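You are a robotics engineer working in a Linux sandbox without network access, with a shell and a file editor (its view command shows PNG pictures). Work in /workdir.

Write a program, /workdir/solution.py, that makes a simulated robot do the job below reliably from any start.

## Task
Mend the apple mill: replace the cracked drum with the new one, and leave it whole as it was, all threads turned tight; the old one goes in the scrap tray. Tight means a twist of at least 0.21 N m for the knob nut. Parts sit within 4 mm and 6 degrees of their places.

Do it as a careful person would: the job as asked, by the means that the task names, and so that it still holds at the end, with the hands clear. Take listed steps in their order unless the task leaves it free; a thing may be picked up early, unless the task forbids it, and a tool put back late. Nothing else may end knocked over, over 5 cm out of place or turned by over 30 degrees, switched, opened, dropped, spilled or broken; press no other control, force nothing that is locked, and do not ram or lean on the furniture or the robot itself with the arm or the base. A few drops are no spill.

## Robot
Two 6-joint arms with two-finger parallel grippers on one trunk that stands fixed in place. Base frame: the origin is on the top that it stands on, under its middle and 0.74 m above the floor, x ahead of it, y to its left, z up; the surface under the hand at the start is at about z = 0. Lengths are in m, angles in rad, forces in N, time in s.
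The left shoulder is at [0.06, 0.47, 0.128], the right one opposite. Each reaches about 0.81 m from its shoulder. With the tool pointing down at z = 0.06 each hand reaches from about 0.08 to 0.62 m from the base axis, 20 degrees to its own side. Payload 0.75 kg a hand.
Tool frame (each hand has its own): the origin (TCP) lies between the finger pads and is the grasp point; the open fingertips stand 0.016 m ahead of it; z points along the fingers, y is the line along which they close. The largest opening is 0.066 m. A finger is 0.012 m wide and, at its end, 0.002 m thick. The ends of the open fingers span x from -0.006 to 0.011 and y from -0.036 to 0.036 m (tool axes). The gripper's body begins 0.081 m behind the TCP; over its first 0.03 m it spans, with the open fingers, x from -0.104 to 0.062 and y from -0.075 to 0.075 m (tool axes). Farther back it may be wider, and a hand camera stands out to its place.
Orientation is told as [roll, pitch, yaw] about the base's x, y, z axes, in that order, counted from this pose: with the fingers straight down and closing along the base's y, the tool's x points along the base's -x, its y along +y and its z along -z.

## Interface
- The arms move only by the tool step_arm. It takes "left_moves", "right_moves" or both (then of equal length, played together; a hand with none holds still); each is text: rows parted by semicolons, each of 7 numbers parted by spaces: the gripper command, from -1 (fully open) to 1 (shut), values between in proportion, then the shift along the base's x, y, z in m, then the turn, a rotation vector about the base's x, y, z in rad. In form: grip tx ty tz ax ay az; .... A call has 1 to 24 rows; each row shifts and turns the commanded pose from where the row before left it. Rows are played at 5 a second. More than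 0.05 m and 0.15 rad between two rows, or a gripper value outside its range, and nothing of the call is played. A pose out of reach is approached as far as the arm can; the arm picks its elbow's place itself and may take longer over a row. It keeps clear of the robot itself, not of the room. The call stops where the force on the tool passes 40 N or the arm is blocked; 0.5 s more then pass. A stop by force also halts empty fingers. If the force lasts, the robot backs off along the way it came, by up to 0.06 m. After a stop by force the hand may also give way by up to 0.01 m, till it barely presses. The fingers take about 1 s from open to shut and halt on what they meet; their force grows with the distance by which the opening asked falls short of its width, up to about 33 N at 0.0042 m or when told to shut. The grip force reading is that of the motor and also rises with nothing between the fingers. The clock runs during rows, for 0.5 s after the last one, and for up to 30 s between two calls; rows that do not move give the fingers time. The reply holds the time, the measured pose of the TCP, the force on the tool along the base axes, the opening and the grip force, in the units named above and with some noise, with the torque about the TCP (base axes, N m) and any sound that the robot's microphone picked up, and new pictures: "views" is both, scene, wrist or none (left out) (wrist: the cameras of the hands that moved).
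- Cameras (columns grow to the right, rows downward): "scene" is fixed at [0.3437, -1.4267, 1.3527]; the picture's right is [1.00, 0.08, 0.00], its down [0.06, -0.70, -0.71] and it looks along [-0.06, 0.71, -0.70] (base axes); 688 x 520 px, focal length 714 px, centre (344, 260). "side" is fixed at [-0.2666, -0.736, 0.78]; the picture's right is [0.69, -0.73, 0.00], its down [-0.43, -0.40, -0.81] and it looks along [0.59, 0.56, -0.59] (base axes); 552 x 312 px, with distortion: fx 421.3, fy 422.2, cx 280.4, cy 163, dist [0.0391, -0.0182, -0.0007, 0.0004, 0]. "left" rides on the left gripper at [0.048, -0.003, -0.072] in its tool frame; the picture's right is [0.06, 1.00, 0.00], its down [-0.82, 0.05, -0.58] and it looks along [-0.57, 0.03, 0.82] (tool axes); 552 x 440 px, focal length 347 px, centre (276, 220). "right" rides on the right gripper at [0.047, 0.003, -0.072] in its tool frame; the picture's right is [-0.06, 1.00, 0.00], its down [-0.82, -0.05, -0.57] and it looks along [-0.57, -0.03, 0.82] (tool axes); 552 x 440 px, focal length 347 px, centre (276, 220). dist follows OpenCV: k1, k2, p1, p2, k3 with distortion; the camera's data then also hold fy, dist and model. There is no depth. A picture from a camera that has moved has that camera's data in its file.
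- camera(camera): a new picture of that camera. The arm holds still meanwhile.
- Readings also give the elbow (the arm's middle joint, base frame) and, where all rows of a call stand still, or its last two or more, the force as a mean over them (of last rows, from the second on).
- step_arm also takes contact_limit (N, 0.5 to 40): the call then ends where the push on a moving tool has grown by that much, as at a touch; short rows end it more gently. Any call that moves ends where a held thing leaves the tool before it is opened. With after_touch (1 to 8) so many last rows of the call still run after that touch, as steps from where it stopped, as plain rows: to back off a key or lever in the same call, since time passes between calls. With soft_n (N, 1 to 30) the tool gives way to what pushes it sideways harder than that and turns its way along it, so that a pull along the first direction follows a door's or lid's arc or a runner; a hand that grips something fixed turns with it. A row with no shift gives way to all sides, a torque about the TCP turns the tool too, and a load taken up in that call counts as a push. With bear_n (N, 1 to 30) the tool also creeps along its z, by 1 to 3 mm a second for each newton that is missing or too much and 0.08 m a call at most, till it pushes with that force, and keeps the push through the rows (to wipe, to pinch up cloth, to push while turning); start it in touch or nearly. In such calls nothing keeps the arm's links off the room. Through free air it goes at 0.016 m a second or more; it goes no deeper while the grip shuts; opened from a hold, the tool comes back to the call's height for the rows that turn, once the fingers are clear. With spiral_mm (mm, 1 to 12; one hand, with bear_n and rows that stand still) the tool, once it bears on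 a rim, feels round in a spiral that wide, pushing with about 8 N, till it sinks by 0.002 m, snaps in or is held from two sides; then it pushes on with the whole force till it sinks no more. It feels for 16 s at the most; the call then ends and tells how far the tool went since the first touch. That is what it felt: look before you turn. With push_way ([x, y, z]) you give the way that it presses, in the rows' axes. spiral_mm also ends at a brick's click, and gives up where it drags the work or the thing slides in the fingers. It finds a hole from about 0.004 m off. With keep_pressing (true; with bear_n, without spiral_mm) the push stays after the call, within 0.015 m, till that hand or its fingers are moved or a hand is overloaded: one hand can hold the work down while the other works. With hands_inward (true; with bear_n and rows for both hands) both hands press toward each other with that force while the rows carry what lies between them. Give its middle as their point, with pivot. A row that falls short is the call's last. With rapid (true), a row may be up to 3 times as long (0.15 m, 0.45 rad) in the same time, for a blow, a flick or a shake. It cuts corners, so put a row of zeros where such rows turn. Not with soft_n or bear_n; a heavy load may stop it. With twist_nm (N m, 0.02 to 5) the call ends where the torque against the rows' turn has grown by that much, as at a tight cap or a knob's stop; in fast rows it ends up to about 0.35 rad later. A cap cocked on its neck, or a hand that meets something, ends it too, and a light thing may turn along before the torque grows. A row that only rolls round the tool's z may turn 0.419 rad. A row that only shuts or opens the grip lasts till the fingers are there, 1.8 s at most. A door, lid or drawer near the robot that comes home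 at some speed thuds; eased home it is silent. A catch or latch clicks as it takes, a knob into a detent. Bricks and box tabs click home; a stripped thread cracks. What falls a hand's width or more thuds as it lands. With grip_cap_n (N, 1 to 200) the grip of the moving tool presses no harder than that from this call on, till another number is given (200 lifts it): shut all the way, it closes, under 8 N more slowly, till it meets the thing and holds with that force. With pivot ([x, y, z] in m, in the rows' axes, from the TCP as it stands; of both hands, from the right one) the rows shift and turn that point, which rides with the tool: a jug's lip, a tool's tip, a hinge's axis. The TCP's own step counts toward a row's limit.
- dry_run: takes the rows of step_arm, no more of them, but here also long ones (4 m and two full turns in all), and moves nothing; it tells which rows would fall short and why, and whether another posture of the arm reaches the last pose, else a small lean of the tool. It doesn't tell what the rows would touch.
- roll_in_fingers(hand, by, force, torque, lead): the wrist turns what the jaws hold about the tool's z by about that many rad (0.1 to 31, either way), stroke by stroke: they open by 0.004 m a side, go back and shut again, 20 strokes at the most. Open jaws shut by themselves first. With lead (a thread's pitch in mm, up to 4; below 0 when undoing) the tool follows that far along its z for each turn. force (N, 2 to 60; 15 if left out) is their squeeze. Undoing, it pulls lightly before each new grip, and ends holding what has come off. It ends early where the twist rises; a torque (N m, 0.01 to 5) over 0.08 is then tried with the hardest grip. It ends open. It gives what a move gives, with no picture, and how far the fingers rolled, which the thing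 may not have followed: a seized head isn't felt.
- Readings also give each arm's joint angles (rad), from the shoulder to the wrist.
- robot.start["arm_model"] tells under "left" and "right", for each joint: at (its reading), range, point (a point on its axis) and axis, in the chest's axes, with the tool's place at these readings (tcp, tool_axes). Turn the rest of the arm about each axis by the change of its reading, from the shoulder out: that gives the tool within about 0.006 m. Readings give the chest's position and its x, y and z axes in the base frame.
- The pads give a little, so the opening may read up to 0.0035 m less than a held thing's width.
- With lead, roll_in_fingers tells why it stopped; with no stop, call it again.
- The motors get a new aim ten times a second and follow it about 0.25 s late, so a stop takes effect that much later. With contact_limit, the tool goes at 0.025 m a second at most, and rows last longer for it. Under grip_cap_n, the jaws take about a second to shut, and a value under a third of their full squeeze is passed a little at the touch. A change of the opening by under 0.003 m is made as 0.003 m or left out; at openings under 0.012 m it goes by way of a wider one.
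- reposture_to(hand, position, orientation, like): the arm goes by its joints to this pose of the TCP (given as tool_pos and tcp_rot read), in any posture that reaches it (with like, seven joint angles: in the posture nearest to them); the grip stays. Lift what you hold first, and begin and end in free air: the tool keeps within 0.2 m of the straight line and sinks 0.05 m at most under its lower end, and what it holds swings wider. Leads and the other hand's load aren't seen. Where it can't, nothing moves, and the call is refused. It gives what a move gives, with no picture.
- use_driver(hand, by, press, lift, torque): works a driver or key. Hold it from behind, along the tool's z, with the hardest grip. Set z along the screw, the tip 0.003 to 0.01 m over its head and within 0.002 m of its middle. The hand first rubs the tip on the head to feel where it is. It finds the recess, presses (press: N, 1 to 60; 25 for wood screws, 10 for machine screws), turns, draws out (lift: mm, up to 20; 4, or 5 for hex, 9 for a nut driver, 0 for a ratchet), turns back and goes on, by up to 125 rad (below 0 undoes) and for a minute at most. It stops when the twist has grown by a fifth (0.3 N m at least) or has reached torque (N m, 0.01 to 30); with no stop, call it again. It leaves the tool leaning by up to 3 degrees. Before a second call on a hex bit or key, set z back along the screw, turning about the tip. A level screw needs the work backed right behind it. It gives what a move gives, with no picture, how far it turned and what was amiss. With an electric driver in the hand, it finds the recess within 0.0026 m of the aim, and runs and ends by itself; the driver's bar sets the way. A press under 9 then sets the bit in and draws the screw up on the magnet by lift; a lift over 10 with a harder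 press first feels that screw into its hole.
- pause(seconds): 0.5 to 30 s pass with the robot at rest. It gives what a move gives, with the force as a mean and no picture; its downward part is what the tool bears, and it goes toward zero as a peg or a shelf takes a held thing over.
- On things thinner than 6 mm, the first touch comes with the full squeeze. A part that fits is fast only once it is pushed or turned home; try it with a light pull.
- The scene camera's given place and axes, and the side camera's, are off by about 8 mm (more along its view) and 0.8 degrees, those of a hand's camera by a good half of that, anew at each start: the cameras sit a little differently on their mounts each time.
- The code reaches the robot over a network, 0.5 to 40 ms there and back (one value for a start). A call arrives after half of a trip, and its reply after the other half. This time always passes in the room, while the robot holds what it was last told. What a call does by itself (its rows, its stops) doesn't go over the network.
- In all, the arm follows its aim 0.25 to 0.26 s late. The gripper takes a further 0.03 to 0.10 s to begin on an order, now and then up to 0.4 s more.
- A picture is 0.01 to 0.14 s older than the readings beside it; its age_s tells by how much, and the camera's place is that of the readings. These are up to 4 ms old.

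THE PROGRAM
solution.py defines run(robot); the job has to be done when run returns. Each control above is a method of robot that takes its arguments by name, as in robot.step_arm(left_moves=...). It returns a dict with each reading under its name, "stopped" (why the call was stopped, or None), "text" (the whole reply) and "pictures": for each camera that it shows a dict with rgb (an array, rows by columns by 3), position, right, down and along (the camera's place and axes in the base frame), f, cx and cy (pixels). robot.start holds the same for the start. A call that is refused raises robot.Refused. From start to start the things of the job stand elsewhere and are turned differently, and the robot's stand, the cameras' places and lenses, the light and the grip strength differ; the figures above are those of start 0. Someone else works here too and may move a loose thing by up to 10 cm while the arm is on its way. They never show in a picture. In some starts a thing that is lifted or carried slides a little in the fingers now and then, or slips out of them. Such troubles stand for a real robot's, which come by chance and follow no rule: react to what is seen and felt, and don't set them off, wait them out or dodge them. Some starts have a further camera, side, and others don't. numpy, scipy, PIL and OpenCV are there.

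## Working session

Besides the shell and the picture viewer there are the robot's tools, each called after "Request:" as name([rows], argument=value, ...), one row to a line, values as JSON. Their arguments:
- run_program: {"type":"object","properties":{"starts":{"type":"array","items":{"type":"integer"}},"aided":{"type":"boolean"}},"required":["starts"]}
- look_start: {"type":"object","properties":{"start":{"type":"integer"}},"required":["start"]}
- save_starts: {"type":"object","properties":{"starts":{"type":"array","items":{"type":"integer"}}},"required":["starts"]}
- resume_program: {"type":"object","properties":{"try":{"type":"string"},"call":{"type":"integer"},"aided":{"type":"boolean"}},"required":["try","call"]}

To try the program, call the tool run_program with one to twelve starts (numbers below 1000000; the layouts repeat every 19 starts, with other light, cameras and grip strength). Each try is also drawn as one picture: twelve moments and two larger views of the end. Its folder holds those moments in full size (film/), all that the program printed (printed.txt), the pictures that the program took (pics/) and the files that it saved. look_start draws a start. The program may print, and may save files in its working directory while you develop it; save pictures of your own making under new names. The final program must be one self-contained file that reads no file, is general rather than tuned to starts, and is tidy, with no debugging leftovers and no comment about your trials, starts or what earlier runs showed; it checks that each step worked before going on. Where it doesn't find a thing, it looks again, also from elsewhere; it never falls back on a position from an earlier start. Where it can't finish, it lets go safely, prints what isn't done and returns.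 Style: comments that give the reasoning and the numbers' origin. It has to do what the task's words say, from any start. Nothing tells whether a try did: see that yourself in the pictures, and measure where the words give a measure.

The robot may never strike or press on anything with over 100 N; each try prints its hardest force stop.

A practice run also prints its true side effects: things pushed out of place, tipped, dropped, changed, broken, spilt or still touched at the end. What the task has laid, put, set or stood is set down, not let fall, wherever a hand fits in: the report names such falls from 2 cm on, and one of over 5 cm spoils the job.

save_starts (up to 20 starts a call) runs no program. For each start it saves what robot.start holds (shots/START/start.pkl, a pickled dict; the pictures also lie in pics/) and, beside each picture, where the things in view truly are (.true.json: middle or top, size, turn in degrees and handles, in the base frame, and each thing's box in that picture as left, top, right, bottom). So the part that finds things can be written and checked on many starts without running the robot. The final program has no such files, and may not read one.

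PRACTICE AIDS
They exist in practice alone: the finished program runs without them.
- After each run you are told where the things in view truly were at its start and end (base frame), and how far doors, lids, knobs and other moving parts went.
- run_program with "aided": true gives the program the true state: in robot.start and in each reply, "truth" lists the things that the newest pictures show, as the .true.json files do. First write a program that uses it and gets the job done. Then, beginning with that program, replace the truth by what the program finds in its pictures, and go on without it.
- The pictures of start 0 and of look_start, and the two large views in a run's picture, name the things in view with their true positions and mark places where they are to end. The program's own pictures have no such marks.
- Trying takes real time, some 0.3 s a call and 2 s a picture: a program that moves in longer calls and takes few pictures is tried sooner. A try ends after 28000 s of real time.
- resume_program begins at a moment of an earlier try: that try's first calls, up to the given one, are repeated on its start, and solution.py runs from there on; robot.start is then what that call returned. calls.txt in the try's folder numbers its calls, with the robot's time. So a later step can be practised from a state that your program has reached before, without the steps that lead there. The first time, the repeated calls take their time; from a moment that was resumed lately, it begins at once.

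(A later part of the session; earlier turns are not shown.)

```bash
cd /workdir; ls; wc -l src/*
```

```text
__pycache__
ba0.py
dev_arm.py
dev_arm2.py
dev_cal.py
dev_col.py
dev_dims.py
dev_finger.py
dev_id.py
dev_id2.py
dev_model.py
dev_sv.py
dev_top.py
dims0.pkl
dims1.pkl
exp1.py
exp10.py
exp11.py
exp12.py
exp13.py
exp14.py
exp15.py
exp2.py
exp3.py
exp4.py
exp5.py
exp6.py
exp7.py
exp8.py
exp9.py
exp_fine.py
exp_id.py
harness.py
lib.py
m1.py
m2.py
m3.py
m4.py
m5.py
m6.py
m7.py
m8.py
m9.py
meas.py
mk.sh
mont.py
mv.py
old_e_bench.py
pics
plot.py
runs
shots
solution.py
src
src_ctx3
src_ctx4
start0
t.py
t2.py
v
  231 src/a_geom.py
  329 src/b_see.py
  168 src/c_parts.py
  311 src/d_arm.py
  232 src/e_bench.py
  226 src/f_watch.py
  301 src/g_work.py
 1798 total
```

```bash
cd /workdir; cat src/a_geom.py src/c_parts.py
```

```text
import itertools
from dataclasses import dataclass
from functools import cache, cached_property

import cv2
import numpy as np
from scipy.optimize import least_squares
from scipy.spatial import cKDTree
from scipy.spatial.transform import Rotation

# ------------------------------------------------------------------ poses
# Lengths are millimetres everywhere but in the calls to the robot.  A pose is a
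# 4 x 4 matrix; a small change of pose is a shift and a turn about its own origin,
# both along the base axes.

DEG = np.pi / 180
X, Y, Z = np.eye(3)
SAME = np.eye(4)


def turn(vector):
    return cv2.Rodrigues(np.asarray(vector, float))[0]


def turn_of(matrix):
    return Rotation.from_matrix(matrix).as_rotvec()


def pose(place=(0, 0, 0), rotation=None):
    result = np.eye(4)
    result[:3, 3] = place
    if rotation is not None:
        result[:3, :3] = rotation
    return result


def turned(axis, degrees):
    return pose(rotation=turn(axis * degrees * DEG))


def inv(t):
    return pose(-t[:3, :3].T @ t[:3, 3], t[:3, :3].T)


def apply(t, points):
    return np.asarray(points, float) @ t[:3, :3].T + t[:3, 3]


def shifted(t, shift):
    return pose(t[:3, 3] + shift, t[:3, :3])


def nudged(t, change):
    return pose(t[:3, 3] + change[:3], turn(change[3:]) @ t[:3, :3])


def change_to(new, old):
    return np.r_[new[:3, 3] - old[:3, 3], turn_of(new[:3, :3] @ old[:3, :3].T)]


def unit(v):
    return v / np.maximum(np.linalg.norm(v, axis=-1, keepdims=True), 1e-12)


def swing(a, b):
    """The smallest turn that takes one unit vector to another."""
    return unit(np.cross(a, b)) * np.arctan2(np.linalg.norm(np.cross(a, b)), a @ b)


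def cross_matrix(v):
    return np.array([[0, -v[2], v[1]], [v[2], 0, -v[0]], [-v[1], v[0], 0]])


def lever(arm):
    """Maps a change of pose to the same change as seen at a point `arm` away."""
    result = np.eye(6)
    result[:3, 3:] = -cross_matrix(arm)
    return result


def spread(mm, degrees):
    """Covariance of a pose from its deviations along and about the axes."""
    return np.diag(np.r_[np.ones(3) * mm, np.ones(3) * degrees * DEG] ** 2)


def carried(cov, where, about=None):
    """A covariance given in a pose's own axes, as it holds for that pose in the base axes,
    or for a pose `about` that is fast with it."""
    both = np.kron(np.eye(2), where[:3, :3])
    if about is not None:
        both = lever(about[:3, 3] - where[:3, 3]) @ both
    return both @ cov @ both.T


def apart(a, b):
    """The distance (mm) and the angle (degrees) between two poses."""
    change = change_to(a, b)
    return np.linalg.norm(change[:3]), np.linalg.norm(change[3:]) / DEG


def wrapped(angle, period=2 * np.pi):
    return (angle + period / 2) % period - period / 2


def yaw_of(t):
    return np.arctan2(t[1, 0] - t[0, 1], t[0, 0] + t[1, 1])


def flattened(t):
    """The nearest pose that stands level on the table."""
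    return pose(t[:3, 3] * (1, 1, 0), turn(Z * yaw_of(t)))


# ------------------------------------------------------------------ shapes

class Solid:
    """A convex body between two like polygons, less any convex holes."""

    def __init__(self, first, second, stuff=None, holes=()):
        self.stuff, self.holes = stuff, holes
        first, second = np.array(first, float), np.array(second, float)
        self.corners = np.vstack([first, second])
        n = len(first)
        i, j = np.arange(n), (np.arange(n) + 1) % n
        sides = np.cross(second[j] - first, second - first[j])
        ends = [np.cross(p - p.mean(0), p[j] - p.mean(0)).sum(0) for p in (first, second)]
        normals = unit(np.vstack([sides, *ends]))
        on_face = np.vstack([(first + first[j] + second + second[j]) / 4, first.mean(0), second.mean(0)])
        normals *= np.sign(((on_face - self.corners.mean(0)) * normals).sum(1))[:, None]
        self.planes = np.c_[normals, (normals * on_face).sum(1)]
        self.edges = np.stack([np.vstack([first, second, first[j]]), np.vstack([first[j], second[j], second[j]])], 1)
        self.edge_faces = np.c_[np.r_[i, i, i], np.r_[np.full(n, n), np.full(n, n + 1), j]]

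    def moved(self, where):
        return Solid(*np.split(apply(where, self.corners), 2), self.stuff, [hole.moved(where) for hole in self.holes])

    def outside(self, points):
        """How far at least each point lies outside it; below zero within."""
        far = (self.planes[:, :3] @ points.T - self.planes[:, 3:]).max(0)
        for hole in self.holes:
            far = np.maximum(far, -hole.outside(points))
        return far

    def surface(self, gap, scale=0.998):
        """Points just under its faces and those of its holes, at most `gap` apart."""
        def between(a, b):
            return np.linspace(a, b, 2 + int(np.linalg.norm(b - a, axis=1).max() / gap)).reshape(-1, 3)

        ends = self.corners.reshape(2, -1, 3)
        rims = between(self.corners, np.roll(ends, 1, 1).reshape(-1, 3)).reshape(-1, *ends.shape)
        first, second = rims[:, 0].reshape(-1, 3), rims[:, 1].reshape(-1, 3)
        points = np.vstack([between(first, second)] + [between(rim, 0 * rim + rim.mean(0)) for rim in (first, second)])
        points = self.corners.mean(0) + scale * (points - self.corners.mean(0))
        if not self.holes:
            return points
        points = np.vstack([points] + [hole.surface(gap, 1.002) for hole in self.holes])
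        return points[self.outside(points) < 0.01]


def slab(x, y, z):
    return [(x[0], y[0], z), (x[1], y[0], z), (x[1], y[1], z), (x[0], y[1], z)]


def both_ways(span):
    return span if isinstance(span, tuple) else (-span, span)


def box(x, y, z, stuff=None, holes=()):
    """Each span is (from, to), or one number for as much either way."""
    x, y, z = map(both_ways, (x, y, z))
    return Solid(slab(x, y, z[0]), slab(x, y, z[1]), stuff, holes)


def rod(axis, span, radius, stuff=None, holes=(), at=(0, 0, 0), facets=24):
    """A cylinder along a coordinate axis; with two radii, a cone."""
    angle = (np.arange(facets) + 0.5) * 2 * np.pi / facets
    circle = np.outer(np.cos(angle), np.roll(axis, 1)) + np.outer(np.sin(angle), np.roll(axis, 2))
    ends = [circle * r + axis * s + at for r, s in zip(np.ones(2) * radius, both_ways(span))]
    return Solid(*ends, stuff, holes)


class Shape:
    """A rigid part: its solids, packed for casting rays and listing edges."""

    def __init__(self, *solids, creases=True):
        self.solids, self.creases = solids, creases
        holes = [(k, hole) for k, solid in enumerate(solids) for hole in solid.holes]
        every = list(solids) + [hole for _, hole in holes]
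        sizes = [len(s.planes) for s in every]
        self.starts = np.cumsum([0] + sizes[:-1])
        self.planes = np.vstack([s.planes for s in every])
        self.hole_in = [(k, len(solids) + i) for i, (k, _) in enumerate(holes)]
        self.stuff = np.array([s.stuff for s in solids])
        self.edges = np.vstack([s.edges for s in every])
        self.edge_faces = np.vstack([s.edge_faces + start for s, start in zip(every, self.starts)])
        self.of_hole = np.concatenate([np.full(len(s.edges), k >= len(solids)) for k, s in enumerate(every)])
        normals = self.planes[self.edge_faces, :3]
        self.sharp = (normals[:, 0] * normals[:, 1]).sum(1) < np.cos(32 * DEG)
        self.corners = np.vstack([s.corners for s in solids])
        self.middle = (self.corners.min(0) + self.corners.max(0)) / 2
        self.radius = np.linalg.norm(self.corners - self.middle, axis=1).max()

    @cached_property
    def skin(self):
        """Points all over its surface, and the stuff at each."""
        gap = np.clip(self.radius / 22, 2, 12)
        faces = [solid.surface(gap) for solid in self.solids]
        points, stuff = np.vstack(faces), np.repeat(self.stuff, [len(face) for face in faces])
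        kept = np.unique(np.round(points / gap * 1.4), axis=0, return_index=True)[1]
        return points[kept], stuff[kept]

    def cast(self, origin, rays):
        """How far along each ray the part is met (inf if not), and its stuff there."""
        depth, stuff = np.full(len(rays), np.inf), np.zeros(len(rays), int)
        near = np.linalg.norm(np.cross(unit(rays), self.middle - origin), axis=1) < self.radius
        if not near.any():
            return depth, stuff
        slope = (self.planes[:, :3] @ rays[near].T).astype(np.float32)
        slope[slope == 0] = 1e-9
        t = (self.planes[:, 3] - self.planes[:, :3] @ origin).astype(np.float32)[:, None] / slope
        ends = np.r_[self.starts[1:], len(t)]
        enter, leave = np.where(slope < 0, t, -np.inf), np.where(slope > 0, t, np.inf)
        enter = np.array([enter[a:b].max(0) for a, b in zip(self.starts, ends)])
        leave = np.array([leave[a:b].min(0) for a, b in zip(self.starts, ends)])
        for k, h in self.hole_in * 2:
            inside = (enter[h] < enter[k] + 0.02) & (leave[h] > enter[k]) & (leave[h] > enter[h])
            enter[k] = np.where(inside, leave[h], enter[k])
        n = len(self.solids)
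        met = np.where((enter[:n] < leave[:n] - 0.02) & (enter[:n] > 0), enter[:n], np.inf)
        depth[near], stuff[near] = met.min(0), self.stuff[met.argmin(0)]
        return depth, stuff


# ------------------------------------------------------------------ the things
# All poses are in the mill's frame: its origin is on the table under the hopper's
# middle, z is up, and the handwheel is on the -y side.  The sizes were measured by
# fitting these shapes to close pictures; they are good to about 0.3 mm.

AXLE_Z = 90.0
STUDS = (np.array([36.0, 58.0, 0.0]), np.array([-36.0, -58.0, 0.0]))
STUD_TOP = 140.2


def frame_shape():
    solids = [box(74.7, 74.6, (0, 7.3), GREEN)]
    for y in ((-63.8, -52.1), (52.1, 63.8)):
        solids.append(box(52.85, y, (7.3, AXLE_Z), GREEN, [box(6.5, y, (84, AXLE_Z))]))
    for x in ((-52.85, -49.5), (49.5, 52.85)):
        solids.append(box(x, 52.1, (50.8, 77.4), GREEN))
    for x, y in itertools.product((-65.1, 65.1), (-64.1, 64.1)):
        solids.append(rod(Z, (7.3, 9), 3.4, STEEL, at=(x, y, 0), facets=12))
    # Each side wall has a long stud and, opposite it, a short peg.
    for stud in STUDS:
        for at, top, radius in ((stud, STUD_TOP, 4), (stud * (-1, 1, 1), 101.6, 2.6)):
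            solids.append(rod(Z, (AXLE_Z, top - 1.2), radius, STEEL, at=at, facets=16))
            solids.append(rod(Z, (top - 1.2, top), (radius, radius - 1), STEEL, at=at, facets=16))
    return Shape(*solids)


def drum_shape(body, metal, tooth_top):
    """About the middle of its body; the square end is at -y.  Every other row of teeth
    is set off along the axle, so the teeth tell how the square is turned."""
    teeth = [box(1.2, (y - 3, y + 3), (21.8, tooth_top), metal).moved(turned(Y, row * 45))
             for row in range(8) for y in np.arange(-2.5, 3) * 15 + (-3.5 if row % 2 else 2.5)]
    return Shape(rod(Y, 48.4, 22.3, body, facets=32), rod(Y, (-79.4, 68.5), 5.9, metal),
                 box(3.95, (-102.8, -79.4), 3.95, metal), *teeth)


def hopper_shape():
    """About the middle of its underside."""
    inside = Solid(slab((-26, 26), (-40, 40), 7.7), slab((-66, 66), (-40, 40), 55.6))
    holes = [box(26, 40, (0, 7.7))] + [rod(Z, (0, 7.7), 4.7, at=stud, facets=16) for stud in STUDS]
    return Shape(box(51.8, 67.9, (0, 7.7), WOOD, holes),
                 Solid(slab((-31.3, 31.3), (-45.7, 45.7), 7.7), slab((-71.4, 71.4), (-45.7, 45.7), 55.6), WOOD, [inside]))


def wheel_shape():
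    """About the middle of its hub; the crank handle hangs below it."""
    spoke = box((10.9, 41), 2.55, 3.75, RED)
    return Shape(rod(Y, 5.75, 49.9, RED, [rod(Y, 5.75, 40.4, facets=32)], facets=48),
                 box(10.9, 9.8, 10.9, RED, [box(4.45, 9.8, 4.45)]),
                 *(spoke.moved(turned(Y, angle)) for angle in range(0, 360, 90)),
                 rod(Y, (-27.6, -2.55), (8, 5.2), WOOD, at=(0, 0, -27.8), facets=16),
                 rod(Y, (-35.8, -27.6), (6.45, 8), WOOD, at=(0, 0, -27.8), facets=16))


def nut_shape():
    """About its foot.  The head's eight lobes are made of two solids with four each."""
    rim = np.array([apply(turned(Z, lobe + side), (14.4 if side else 16.5) * X)
                    for lobe in range(0, 360, 90) for side in (-22.5, 0, 22.5)])
    half = Solid(rim + 60.3 * Z, rim + 79.8 * Z, BLACK)
    return Shape(rod(Z, (1, 60.3), 8.05, STEEL), half, half.moved(turned(Z, 45)), creases=False)


def stand_shape():
    rails = [box(69.7, y, (4, 36), BROWN, [box(x, y, (29, 36)) for x in ((-46.6, -33.4), (33.4, 46.6))])
             for y in ((-64.3, -54.5), (54.5, 64.3))]
    return Shape(box(75, 69, (0, 4), BROWN), *rails)


FRAME = frame_shape()
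HOPPER = hopper_shape()
WHEEL = wheel_shape()
CAP = Shape(box(51.5, 6.85, (0, 28), OCHRE,
                [box(6.8, 6.85, (0, 6.6))] + [rod(Z, (0, 28), 4.75, at=(x, 0, 0), facets=16) for x in (-36, 36)]))
RING = Shape(rod(Y, 5.85, 12, OCHRE, [rod(Y, 5.85, 6.7)]))
NUT = nut_shape()
OLD_DRUM, NEW_DRUM = drum_shape(BROWN, RUST, 22.6), drum_shape(WOOD, STEEL, 25)
STAND = stand_shape()
TRAY = Shape(box(50, 115, (0, 25), RED, [box(45, 110, (4, 25))]))
BLOCK = Shape(box(50, 37, (0, 18), BROWN, [box(34, (-33.9, -21.2), (4, 18)), box(7, (7.3, 32.2), (14.6, 18))]))
LEAFLET = Shape(Solid(slab((-210, 210), (-96, -93), 0), slab((-210, 210), (45, 48), 265), PAPER))
# What the robot has on the table, in its own frame: a mast that leans back, and each
# arm's foot with a case behind it.
ROBOT = Shape(rod(Z, (0, 45), 44, STEEL), rod(Z, (45, 100), 34, BLACK),
              rod(Z, (0, 560), 25, BLACK).moved(pose(70 * Z) @ turned(Y, -16)),
              *(solid for y in (-470, 470) for solid in (rod(Z, (0, 20), 105, BLACK, at=(60, y, 0), facets=8),
                                                         rod(Z, (20, 110), 60, BLACK, at=(60, y, 0), facets=8),
                                                         box((-130, -20), (y - 55, y + 55), (0, 70), BLACK))))


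def fingers(opening, back=-24.0):
    """The two fingers in the tool's frame, from their tips to `back`."""
    share = (15.8 - back) / 39.2
    x = (-1.4 - 13.7 * share, 8.6 + 7.8 * share)
    sides = ((opening / 2 + 0.15, opening / 2 + 1.65), (opening / 2 + 0.15 + 3.7 * share, opening / 2 + 1.65 + 17.1 * share))
    return Shape(*(Solid(slab((-1.4, 8.6), np.multiply(sides[0], s), 15.8), slab(x, np.multiply(sides[1], s), back), BLACK)
                   for s in (-1, 1)), creases=False)


@cache
def hand_solids(opening):
    """The whole hand: the fingers, the body as the task gives it, and the two cameras' cases."""
    return (*fingers(opening, -81).solids, box((-104, 62), 75, (-111, -81)), box((-125, 62), 75, (-200, -111)),
            box((32, 64), 20, (-95, -62)))


# ------------------------------------------------------------------ how they are handled

DOWN = np.diag([-1.0, 1.0, -1.0])   # the tool's axes with the fingers straight down


def above(place, heading=0):
    """The tool pointing down; at heading 0 it closes along y, with its camera on the -x side."""
    return pose(place) @ turned(Z, heading) @ pose(rotation=DOWN)


def turns(axis, step, end=360):
    return [turned(axis, angle) for angle in np.arange(0, end, step)]


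def grasps(tools, leans, pinch=(2.5, 0, 0)):
    """Ways to put the tool's point `pinch` where one of `tools` is, with the camera on either
    side, leaning about the line along which the fingers close.  The pads' middle lies
    2.5 mm off the TCP."""
    return [tool @ side @ turned(Y, lean) @ pose(np.negative(pinch))
            for tool in tools for side in turns(Z, 180) for lean in leans]


@dataclass(eq=False)
class Kind:
    shape: Shape
    downs: tuple = (-Z,)        # what may point down when it lies on the table; the first is wanted
    spins: tuple = (SAME,)      # turns that leave it so alike that only a close look tells
    twins: tuple = (SAME,)      # turns that change nothing
    grasps: tuple = ()          # the tool's poses in its frame
    opening: float = 0.0        # of the fingers as they come and go
    width: tuple = (0, 0)       # what the opening reads when it is held
    axis: tuple = (0, 0, 0)     # along which it may slide and about which it may roll

    @cached_property
    def rests(self):
        upright = [pose(rotation=turn(swing(unit(down), -Z) if down[2] < 0.99 else np.pi * Y)) for down in self.downs]
        return [shifted(t, -apply(t, self.shape.corners)[:, 2].min() * Z) for t in upright]


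# The nut is held on two lobes a side, with the fingertips 4 mm below its head: lower, they
# would brush the hopper.
NUT_GRIP = 72.0
NUT_KIND = Kind(NUT, twins=turns(Z, 45), opening=46, width=(27, 34), axis=Z,
                grasps=grasps([above(NUT_GRIP * Z, 22.5 + 45 * k) for k in range(4)], [0], (0, 0, 0)))
# The hopper is too wide for the fingers, so it is taken by one of its two upright walls.
HOPPER_KIND = Kind(HOPPER, opening=26, width=(3, 8),
                   grasps=grasps([above((0, y, 48)) for y in (-42.85, 42.85)], (0, -15, 15, -30, 30)))
# The wheel is taken by its rim, with its middle so far off the tool's axis that the camera
# sees both ends of the rim.
WHEEL_KIND = Kind(WHEEL, opening=36, width=(9, 14), axis=Y,
                  grasps=grasps([turned(Y, angle) @ above((0, 0, 0)) for angle in range(-120, 121, 15)], [0], (-12.4, 0, 46.3)))
# The ring is taken by the fingertips, leaning so that the camera looks into its bore.
RING_KIND = Kind(RING, twins=[flip @ roll for flip in turns(Z, 180) for roll in turns(Y, 15)], opening=38, width=(20, 26),
                 grasps=grasps([roll @ above((0, 0, 0), 90) for roll in turns(Y, 15)], (-20, -30), (-1, 0, 11)), axis=Y)
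# A cap is taken by the fingertips and toward its stud, where the drum leaves room for a finger.
CAP_KIND = Kind(CAP, opening=27, width=(11, 16),
                grasps=grasps([above((21, 0, 24))], (0, -15, 15, -30, 30), (3.3, 0, 12)))
OLD_DRUM_KIND, NEW_DRUM_KIND = (
    Kind(shape, twins=turns(Y, 90), spins=[flip @ roll for flip in turns(Z, 180) for roll in turns(Y, 15, 90)],
         opening=64, width=(42, 51), axis=Y,
         grasps=grasps([roll @ above((0, -4, 0), 90) for roll in turns(Y, 15)], (0, -15, 15, -30, 30), (2.5, 0, 9)))
    for shape in (OLD_DRUM, NEW_DRUM))
```

```bash
cd /workdir; cat src/b_see.py
```

```text
# ------------------------------------------------------------------ seeing

OTHER, GREEN, RED, WOOD, OCHRE, STEEL, BLACK, RUST, BROWN, PAPER = range(10)

# What each stuff looks like: the ranges of log(red / green), log(blue / green) and
# log brightness that hold nearly all its pixels, once the table's colour is TABLE.
# OTHER is whatever lies behind the parts, which is mostly the table.
TABLE = np.array([0.07, -0.20, 5.25])
LOOKS = np.array([
    [(-0.05, 0.16), (-0.36, 0.05), (4.3, 9.0)],   # OTHER
    [(-2.00, -0.05), (-0.70, 0.05), (0.0, 9.0)],  # GREEN
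    [(0.50, 3.00), (-0.50, 0.15), (0.0, 9.0)],    # RED
    [(0.18, 0.52), (-0.85, -0.36), (3.3, 9.0)],   # WOOD
    [(0.17, 0.75), (-1.50, -0.48), (3.0, 9.0)],   # OCHRE
    [(-0.08, 0.28), (-0.48, 0.12), (3.6, 9.0)],   # STEEL
    [(-0.15, 0.22), (-0.32, 0.25), (0.0, 4.3)],   # BLACK
    [(0.05, 0.90), (-0.60, 0.00), (0.0, 4.9)],    # RUST
    [(0.13, 0.30), (-0.38, -0.10), (2.5, 4.8)],   # BROWN
    [(-0.05, 0.08), (-0.14, 0.10), (4.9, 9.0)],   # PAPER
], np.float32)
LOOK_SOFTNESS = np.array([0.05, 0.06, 0.2], np.float32)


class View:
    """A picture, free of distortion, with the pose its camera is believed to have."""

    def __init__(self, picture, tint=(0, 0, 0)):
        rgb = np.asarray(picture["rgb"], np.uint8)
        self.f, self.centre = picture["f"], np.array([picture["cx"], picture["cy"]]) - 0.5
        if picture.get("dist") is not None:
            def lens(fy):
                return np.array([[self.f, 0, self.centre[0]], [0, fy, self.centre[1]], [0, 0, 1]])
            rgb = cv2.undistort(rgb, lens(picture.get("fy", self.f)), np.array(picture["dist"]), None, lens(self.f))
        self.rgb = rgb
        self.size = np.array(rgb.shape[1::-1])
        axes = np.array([picture["right"], picture["down"], picture["along"]]).T
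        self.camera = pose(np.array(picture["position"]) * 1000, Rotation.from_matrix(axes).as_matrix())
        # How far a fixed camera's given place is off, as the task tells it.
        self.doubt, self.joints = spread(10, 0.8), None
        # The square root evens out the grain between dark and bright areas.
        self.tone = cv2.GaussianBlur(np.sqrt(rgb.astype(np.float32) + 12), (0, 0), 0.7)
        red, green, blue = cv2.split(np.log(cv2.GaussianBlur(rgb.astype(np.float32), (0, 0), 0.9) + 12))
        self.colour = cv2.merge([red - green, blue - green, (red + green + blue) / 3]) - np.float32(tint)
        self.looks = np.array([self.likeness(ranges) for ranges in LOOKS])
        self.looks[OTHER] = np.maximum(self.looks[OTHER], 0.3)
        self.looks[GREEN] = np.maximum(self.looks[GREEN], 0.8 * (self.colour[..., 2] < 3.2))
        # Walls are as pale as the leaflet, but have no print on them.
        print_near = cv2.GaussianBlur(np.float32(cv2.blur(self.colour[..., 2], (7, 7)) - self.colour[..., 2] > 0.05)
                                      * (cv2.erode(cv2.dilate(self.looks[PAPER], None, iterations=5), None, iterations=5)), (0, 0), 10)
        self.looks[PAPER] = np.minimum(cv2.dilate(self.looks[PAPER], None, iterations=3), print_near / 0.03)
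        self.blind = np.zeros(rgb.shape[:2], bool)
        self.distance = None

    def likeness(self, ranges):
        outside = np.maximum(np.maximum(ranges[:, 0] - self.colour, self.colour - ranges[:, 1]), 0) / LOOK_SOFTNESS
        return np.exp(-0.5 * (outside ** 2).sum(2))

    def table_tint(self, base=SAME):
        """What is left of the camera's colour cast, by the pale pixels on the table before the robot."""
        pixels = self.project(apply(base, np.mgrid[0:400:10, -400:400:10, 0:1].reshape(3, -1).T))[0]
        column, row = pixels[self.shows(pixels)].astype(int).T
        colour = self.colour[row, column]
        pale = (abs(colour - TABLE) < (0.15, 0.2, 0.85)).all(1)
        return np.median(colour[pale], 0) - TABLE if pale.sum() > 30 else np.zeros(3)

    def doubt_at(self, where):
        """The doubt about a thing's pose that comes from the doubt about the camera's."""
        to_thing = lever(where[:3, 3] - self.camera[:3, 3])
        return to_thing @ self.doubt @ to_thing.T

    def project(self, points):
        local = apply(inv(self.camera), points)
        return self.f * local[..., :2] / np.maximum(local[..., 2:], 1) + self.centre, local[..., 2]

    def rays(self, pixels):
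        flat = (np.asarray(pixels, float) - self.centre) / self.f
        return np.concatenate([flat, np.ones(flat.shape[:-1] + (1,))], -1) @ self.camera[:3, :3].T

    def shows(self, pixels, margin=4):
        inside = ((pixels > margin) & (pixels < self.size - 1 - margin)).all(-1)
        column, row = np.moveaxis(np.clip(np.round(pixels), 0, self.size - 1).astype(int), -1, 0)
        return inside & ~self.blind[row, column]

    def edge_distance(self):
        """For eight headings, each pixel's distance from the nearest edge that runs so."""
        if self.distance is None:
            dx, dy = (cv2.Sobel(self.tone, cv2.CV_32F, *order) for order in ((1, 0), (0, 1)))
            edge = cv2.Canny((dx * 100).astype(np.int16), (dy * 100).astype(np.int16), 120, 220, L2gradient=True) > 0
            angle = np.arctan2(2 * (dx * dy).sum(2), (dx ** 2 - dy ** 2).sum(2)) / 2
            self.distance = np.array([
                cv2.distanceTransform(np.uint8(~edge | self.blind | (abs(wrapped(angle - k * np.pi / 8, np.pi)) > 0.35)),
                                      cv2.DIST_L2, 3) for k in range(8)])
        return self.distance

    def parts(self, pixels, side, stuff):
        """How well the colours either side of the pixels fit two stuffs, in that order."""
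        def like(at, kind):
            column, row = np.moveaxis(np.clip(at + 0.5, 0, self.size - 1).astype(int), -1, 0)
            return self.looks[kind, row, column]
        first, second = stuff[..., 0], stuff[..., 1]
        reverse = like(pixels - side, second) * like(pixels + side, first) * (first != second)
        return like(pixels - side, first) * like(pixels + side, second) * (1 - 0.6 * reverse)

    def cast(self, pixels, bodies):
        rays = self.rays(pixels)
        depth, stuff = np.full(len(rays), np.inf), np.full(len(rays), OTHER)
        for shape, where in bodies:
            d, s = shape.cast(apply(inv(where), self.camera[:3, 3]), rays @ where[:3, :3])
            stuff, depth = np.where(d < depth, s, stuff), np.minimum(d, depth)
        return depth, stuff


class Outline:
    """Points on those edges of a part that a view should show."""

    def __init__(self, view, shape, where, others=(), gap=5.0):
        eye = apply(inv(where), view.camera[:3, 3])
        facing = (shape.planes[:, :3] @ eye > shape.planes[:, 3])[shape.edge_faces]
        ends, depth = view.project(apply(where, shape.edges))
        wanted = np.where(shape.of_hole, shape.sharp, (facing[:, 0] != facing[:, 1]) | (facing[:, 0] & shape.sharp))
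        wanted &= depth.min(1) > 8
        length = np.minimum(np.linalg.norm(ends[:, 1] - ends[:, 0], axis=1), 900) * wanted
        marks = np.arange(gap / 2, length.sum(), gap)
        edge = np.searchsorted(np.cumsum(length), marks)
        part = 1 - (np.cumsum(length)[edge] - marks) / length[edge]
        points = shape.edges[edge, 0] + part[:, None] * (shape.edges[edge, 1] - shape.edges[edge, 0])
        pixels, depth = view.project(apply(where, points))
        normals = unit(ends[edge, 1] - ends[edge, 0])[:, ::-1] * (1, -1)
        keep = view.shows(pixels)
        edge, part, points, pixels, depth, normals = (a[keep] for a in (edge, part, points, pixels, depth, normals))
        # A ray to either side tells whether the edge is hidden, whether the surface
        # really breaks there, and which two stuffs meet.
        beside = np.vstack([pixels - 0.8 * normals, pixels + 0.8 * normals])
        met, stuff = (a.reshape(2, -1) for a in view.cast(beside, [(shape, where), *others]))
        behind = (1 - depth / met) * view.f
        keep = (behind.max(0) > -4) & (behind.min(0) < 4) & (behind.min(0) > -20)
        keep &= (np.abs(behind.sum(0)) > 0.3) & shape.creases | (stuff[0] != stuff[1])
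        self.edge, self.part, self.points, self.normals = edge[keep], part[keep], points[keep], normals[keep]
        self.pixels, self.stuff = pixels[keep], stuff[:, keep].T
        self.step = (behind.max(0) > 8)[keep]

    def motion(self, view, where):
        """Where the points show, and how they move there as the pose is nudged."""
        world = apply(where, self.points)
        pixels, depth = view.project(world)
        flat = (pixels - view.centre) / view.f
        axes = view.camera[:3, :3].T
        by_shift = (axes[:2] - flat[:, :, None] * axes[2]) * (view.f / np.maximum(depth, 1))[:, None, None]
        return pixels, np.concatenate([by_shift, np.cross((world - where[:3, 3])[:, None], by_shift)], 2)


def sample(image, pixels):
    pixels = pixels.astype(np.float32)
    return cv2.remap(image, pixels[..., 0], pixels[..., 1], cv2.INTER_LINEAR, borderMode=cv2.BORDER_REPLICATE)


def edges_across(view, outline, reach):
    """The picture's edges across each outline point: their offsets (px) and weights."""
    offsets = np.arange(-reach - 1, reach + 1.1, 0.5)
    line = outline.pixels[:, None] + offsets[:, None] * outline.normals[:, None]
    along = (outline.normals[:, ::-1] * (1, -1))[:, None]
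    tone = sum(sample(view.tone, line + k * along) for k in (-1.5, 0, 1.5)) / 3
    slope = np.linalg.norm(tone[:, 2:] - tone[:, :-2], axis=2)
    before, here, after = slope[:, :-2], slope[:, 1:-1], slope[:, 2:]
    peak = (here > before) & (here >= after) & view.shows(line[:, 2:-2], 1)
    offset = offsets[2:-2] + 0.25 * (after - before) / np.maximum(2 * here - before - after, 1e-6)
    fits = view.parts(line[:, 2:-2], 2.5 * outline.normals[:, None], outline.stuff[:, None])
    weight = peak * here ** 2 / (here ** 2 + 0.4 ** 2) * (0.08 + 0.92 * np.sqrt(fits))
    best = np.argsort(-weight, axis=1)[:, :4]
    return np.take_along_axis(offset, best, 1), np.take_along_axis(weight, best, 1)


@dataclass
class Sighting:
    """A part's pose as fitted to one view."""
    pose: np.ndarray
    cov: np.ndarray        # what is left of the doubt about it
    weight: np.ndarray     # what the picture alone knows (inverse covariance) ...
    pull: np.ndarray       # ... and its gradient at that pose
    share: float           # of the outline that has a fitting edge
    count: float           # of such points

    @property
    def merit(self):
        """The share, marked down where only a few points stand behind it."""
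        return self.share * self.count / (self.count + 10)

    def alone(self):
        """The covariance and the pose that the picture would give by itself."""
        cov = np.linalg.inv(self.weight + np.linalg.inv(spread(30, 10)))
        return cov, nudged(self.pose, cov @ self.pull)


def rough_poses(view, shape, where, cov, others, number):
    """The best few of many poses drawn from the doubt about a part."""
    outline = Outline(view, shape, where, others, gap=4)
    if len(outline.points) < 12:
        return [where]
    pixels, motion = outline.motion(view, where)
    some = np.linspace(0, len(pixels) - 1, min(len(pixels), 220)).astype(int)
    pixels, motion, normals, stuff = pixels[some], motion[some], outline.normals[some], outline.stuff[some]
    doubt = np.sqrt(np.einsum("nij,jk,nik->n", motion, cov, motion).mean())
    if doubt < 2.5:
        return [where]
    heading = np.round(np.arctan2(normals[:, 1], normals[:, 0]) * 8 / np.pi).astype(int) % 8
    distance, root = view.edge_distance(), np.linalg.cholesky(cov + 1e-12 * np.eye(6))
    rng = np.random.default_rng(0)

    def score(draws, blur):
        at = pixels + (draws @ root.T @ motion.reshape(-1, 6).T).reshape(len(draws), -1, 2)
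        u, v = np.moveaxis(np.clip(np.round(at), 0, view.size - 1).astype(int), -1, 0)
        near = np.exp(-0.5 * (distance[heading, v, u] / blur) ** 2)
        fits = view.parts(at, (blur + 1.5) * normals, stuff)
        return ((near + 0.25) * (fits + 0.1)).mean(1) - 0.004 * (draws ** 2).sum(1)

    blur = float(np.clip(doubt / 6, 2, 5))
    draws = rng.normal(size=(int(np.clip(12 * doubt ** 2, 300, 4000)), 6))
    order, starts = np.argsort(-score(draws, blur)), []
    moves = (motion[::8].reshape(-1, 6) @ root)
    for draw in draws[order[:300]]:
        if len(starts) < 2 * number and all(np.sqrt(np.mean((moves @ (draw - s)) ** 2) * 2) > 2 * blur for s in starts):
            starts.append(draw)
    # Each is then improved by smaller draws that move the outline by some pixels.
    gram = moves.T @ moves * 2 / len(moves)
    found = []
    for draw in starts:
        for step in (blur, blur / 1.5, 1.5):
            local = np.linalg.cholesky(np.linalg.inv(gram / step ** 2 * 2 + 2 * np.eye(6)))
            tries = np.vstack([draw, draw + rng.normal(size=(120, 6)) @ local.T])
            scores = score(tries, max(step, 1.5))
            draw = tries[np.argsort(-scores)[:4]].mean(0)
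        found.append((scores.max(), draw))
    found.sort(key=lambda item: -item[0])
    return [nudged(where, root @ draw) for value, draw in found[:number] if value > found[0][0] - 0.12]


def refine(view, shape, where, prior, cov, others):
    """Pulls a part's outline onto the nearest fitting edges."""
    trust = np.linalg.inv(cov)
    seen = Sighting(where, cov, np.zeros((6, 6)), np.zeros(6), 0.0, 0.0)
    for reach in (7, 4, 3):
        outline = Outline(view, shape, where, others, gap=4)
        if len(outline.points) < 8:
            return seen
        across = np.einsum("ni,nij->nj", outline.normals, outline.motion(view, where)[1])
        offset, weight = edges_across(view, outline, reach)
        change, home = np.zeros(6), change_to(prior, where)
        for blur in np.geomspace(reach / 2.2, 0.7, 7):
            near = weight * np.exp(-0.5 * ((offset - (across @ change)[:, None]) / blur) ** 2)
            match = near.sum(1) / (near.sum(1) + 0.1)
            goal = (near * offset).sum(1) / (near.sum(1) + 1e-9)
            # Neighbouring points err alike, so each counts as a quarter.
            rows = across.T * match / (2 * blur) ** 2
            change = np.linalg.solve(rows @ across + trust, rows @ goal + trust @ home)
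        where = nudged(where, change)
    plain = np.where(outline.stuff[:, 0] != outline.stuff[:, 1], 1, np.where(outline.step, 0.5, 0.25))
    count = (np.minimum(near.max(1) * 1.5, 1) * plain).sum()
    return Sighting(where, np.linalg.inv(rows @ across + trust), rows @ across, rows @ (goal - across @ change),
                    count / plain.sum(), count)


def locate(view, shape, where, cov, others=(), tries=3):
    """Finds a part in a view, given about where it is and how sure that is."""
    cov = cov + spread(0.02, 0.01)
    trust = np.linalg.inv(cov)

    def merit(seen):
        off = change_to(seen.pose, where)
        return seen.merit - 0.004 * off @ trust @ off

    return max((refine(view, shape, start, where, cov, others)
                for start in rough_poses(view, shape, where, cov, others, tries)), key=merit)


def unexplained(view, bodies):
    """Is one for pixels that are neither hidden nor taken up by known things of their colour."""
    drawn = np.zeros(view.looks.shape, np.uint8)
    for shape, where in bodies:
        for solid in shape.solids:
            pixels, depth = view.project(apply(where, solid.corners))
            if depth.min() > 20:
                cv2.fillConvexPoly(drawn[solid.stuff], cv2.convexHull(np.int32(pixels)), 1)
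    drawn = np.array([cv2.dilate(layer, np.ones((9, 9), np.uint8)) for layer in drawn])
    return np.float32(~view.blind & ((drawn * view.looks).max(0) < 0.25))


def likely_poses(views, shape, rests, middle, radius, bodies, number):
    """Where on the table, within `radius` of `middle`, a part may lie in one of its `rests`:
    there its surface has its colours in all views, and the table just round it has not."""
    cell = float(np.clip(shape.radius / 20, 3, 10))
    size, border = int(2 * radius / cell), int((2 * shape.radius + 20) / cell)
    steps = (np.arange(size + 2 * border) - border) * cell - radius
    grid = np.dstack(np.meshgrid(middle[0] + steps, middle[1] + steps, indexing="ij"))
    masks = [unexplained(view, bodies) for view in views]

    @cache
    def layer(stuff, height):
        total, weight = 0, 0.1
        for view, mask in zip(views, masks):
            pixels, depth = view.project(np.dstack([grid, np.full(grid.shape[:2], height)]))
            # A near view tells more than a far one.
            share = sample(mask, pixels) * view.shows(pixels) * (depth > 60) * view.f / np.maximum(depth, 60)
            total, weight = total + share * (2 * sample(view.looks[stuff], pixels) - 1), weight + share
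        return np.float32(total / weight)

    points, stuff = shape.skin
    rng, found = np.random.default_rng(0), []
    on_it = rng.choice(len(points), 160)
    weights = np.float32([1 / 160] * 160 + [-0.6 / 80] * 80)
    for rest in rests:
        body = apply(rest, points)
        footprint = cv2.convexHull(np.float32(body[:, :2]))
        beside = rng.choice(body, 3000) + unit(rng.normal(size=(3000, 3)) * (1, 1, 0)) * 5 * cell
        beside = [p for p in beside if cv2.pointPolygonTest(footprint, p[:2], True) < -2 * cell]
        spots = np.vstack([body[on_it], rng.choice(beside, 80)])
        levels = np.round(spots[:, 2] / (3 * cell)) * 3 * cell
        layers = list(map(layer, np.r_[stuff[on_it], [np.bincount(stuff).argmax()] * 80], levels))
        for yaw in range(0, 360, 10):
            shifts = np.round(apply(turned(Z, yaw), spots)[:, :2] / cell).astype(int) + border
            score = sum(w * plane[i:i + size, j:j + size] for w, plane, (i, j) in zip(weights, layers, shifts))
            for i, j in np.argwhere((score == cv2.dilate(score, np.ones((9, 9), np.uint8))) & (score > max(score.max() - 0.3, 0.1))):
                found.append((score[i, j], pose((*grid[i + border, j + border], 0)) @ turned(Z, yaw) @ rest))
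    best = []
    for score, where in sorted(found, key=lambda item: -item[0]):
        if len(best) < number and all(np.greater(apart(where, other), (6 * cell, 35)).any() for other in best):
            best.append(where)
    return best
```

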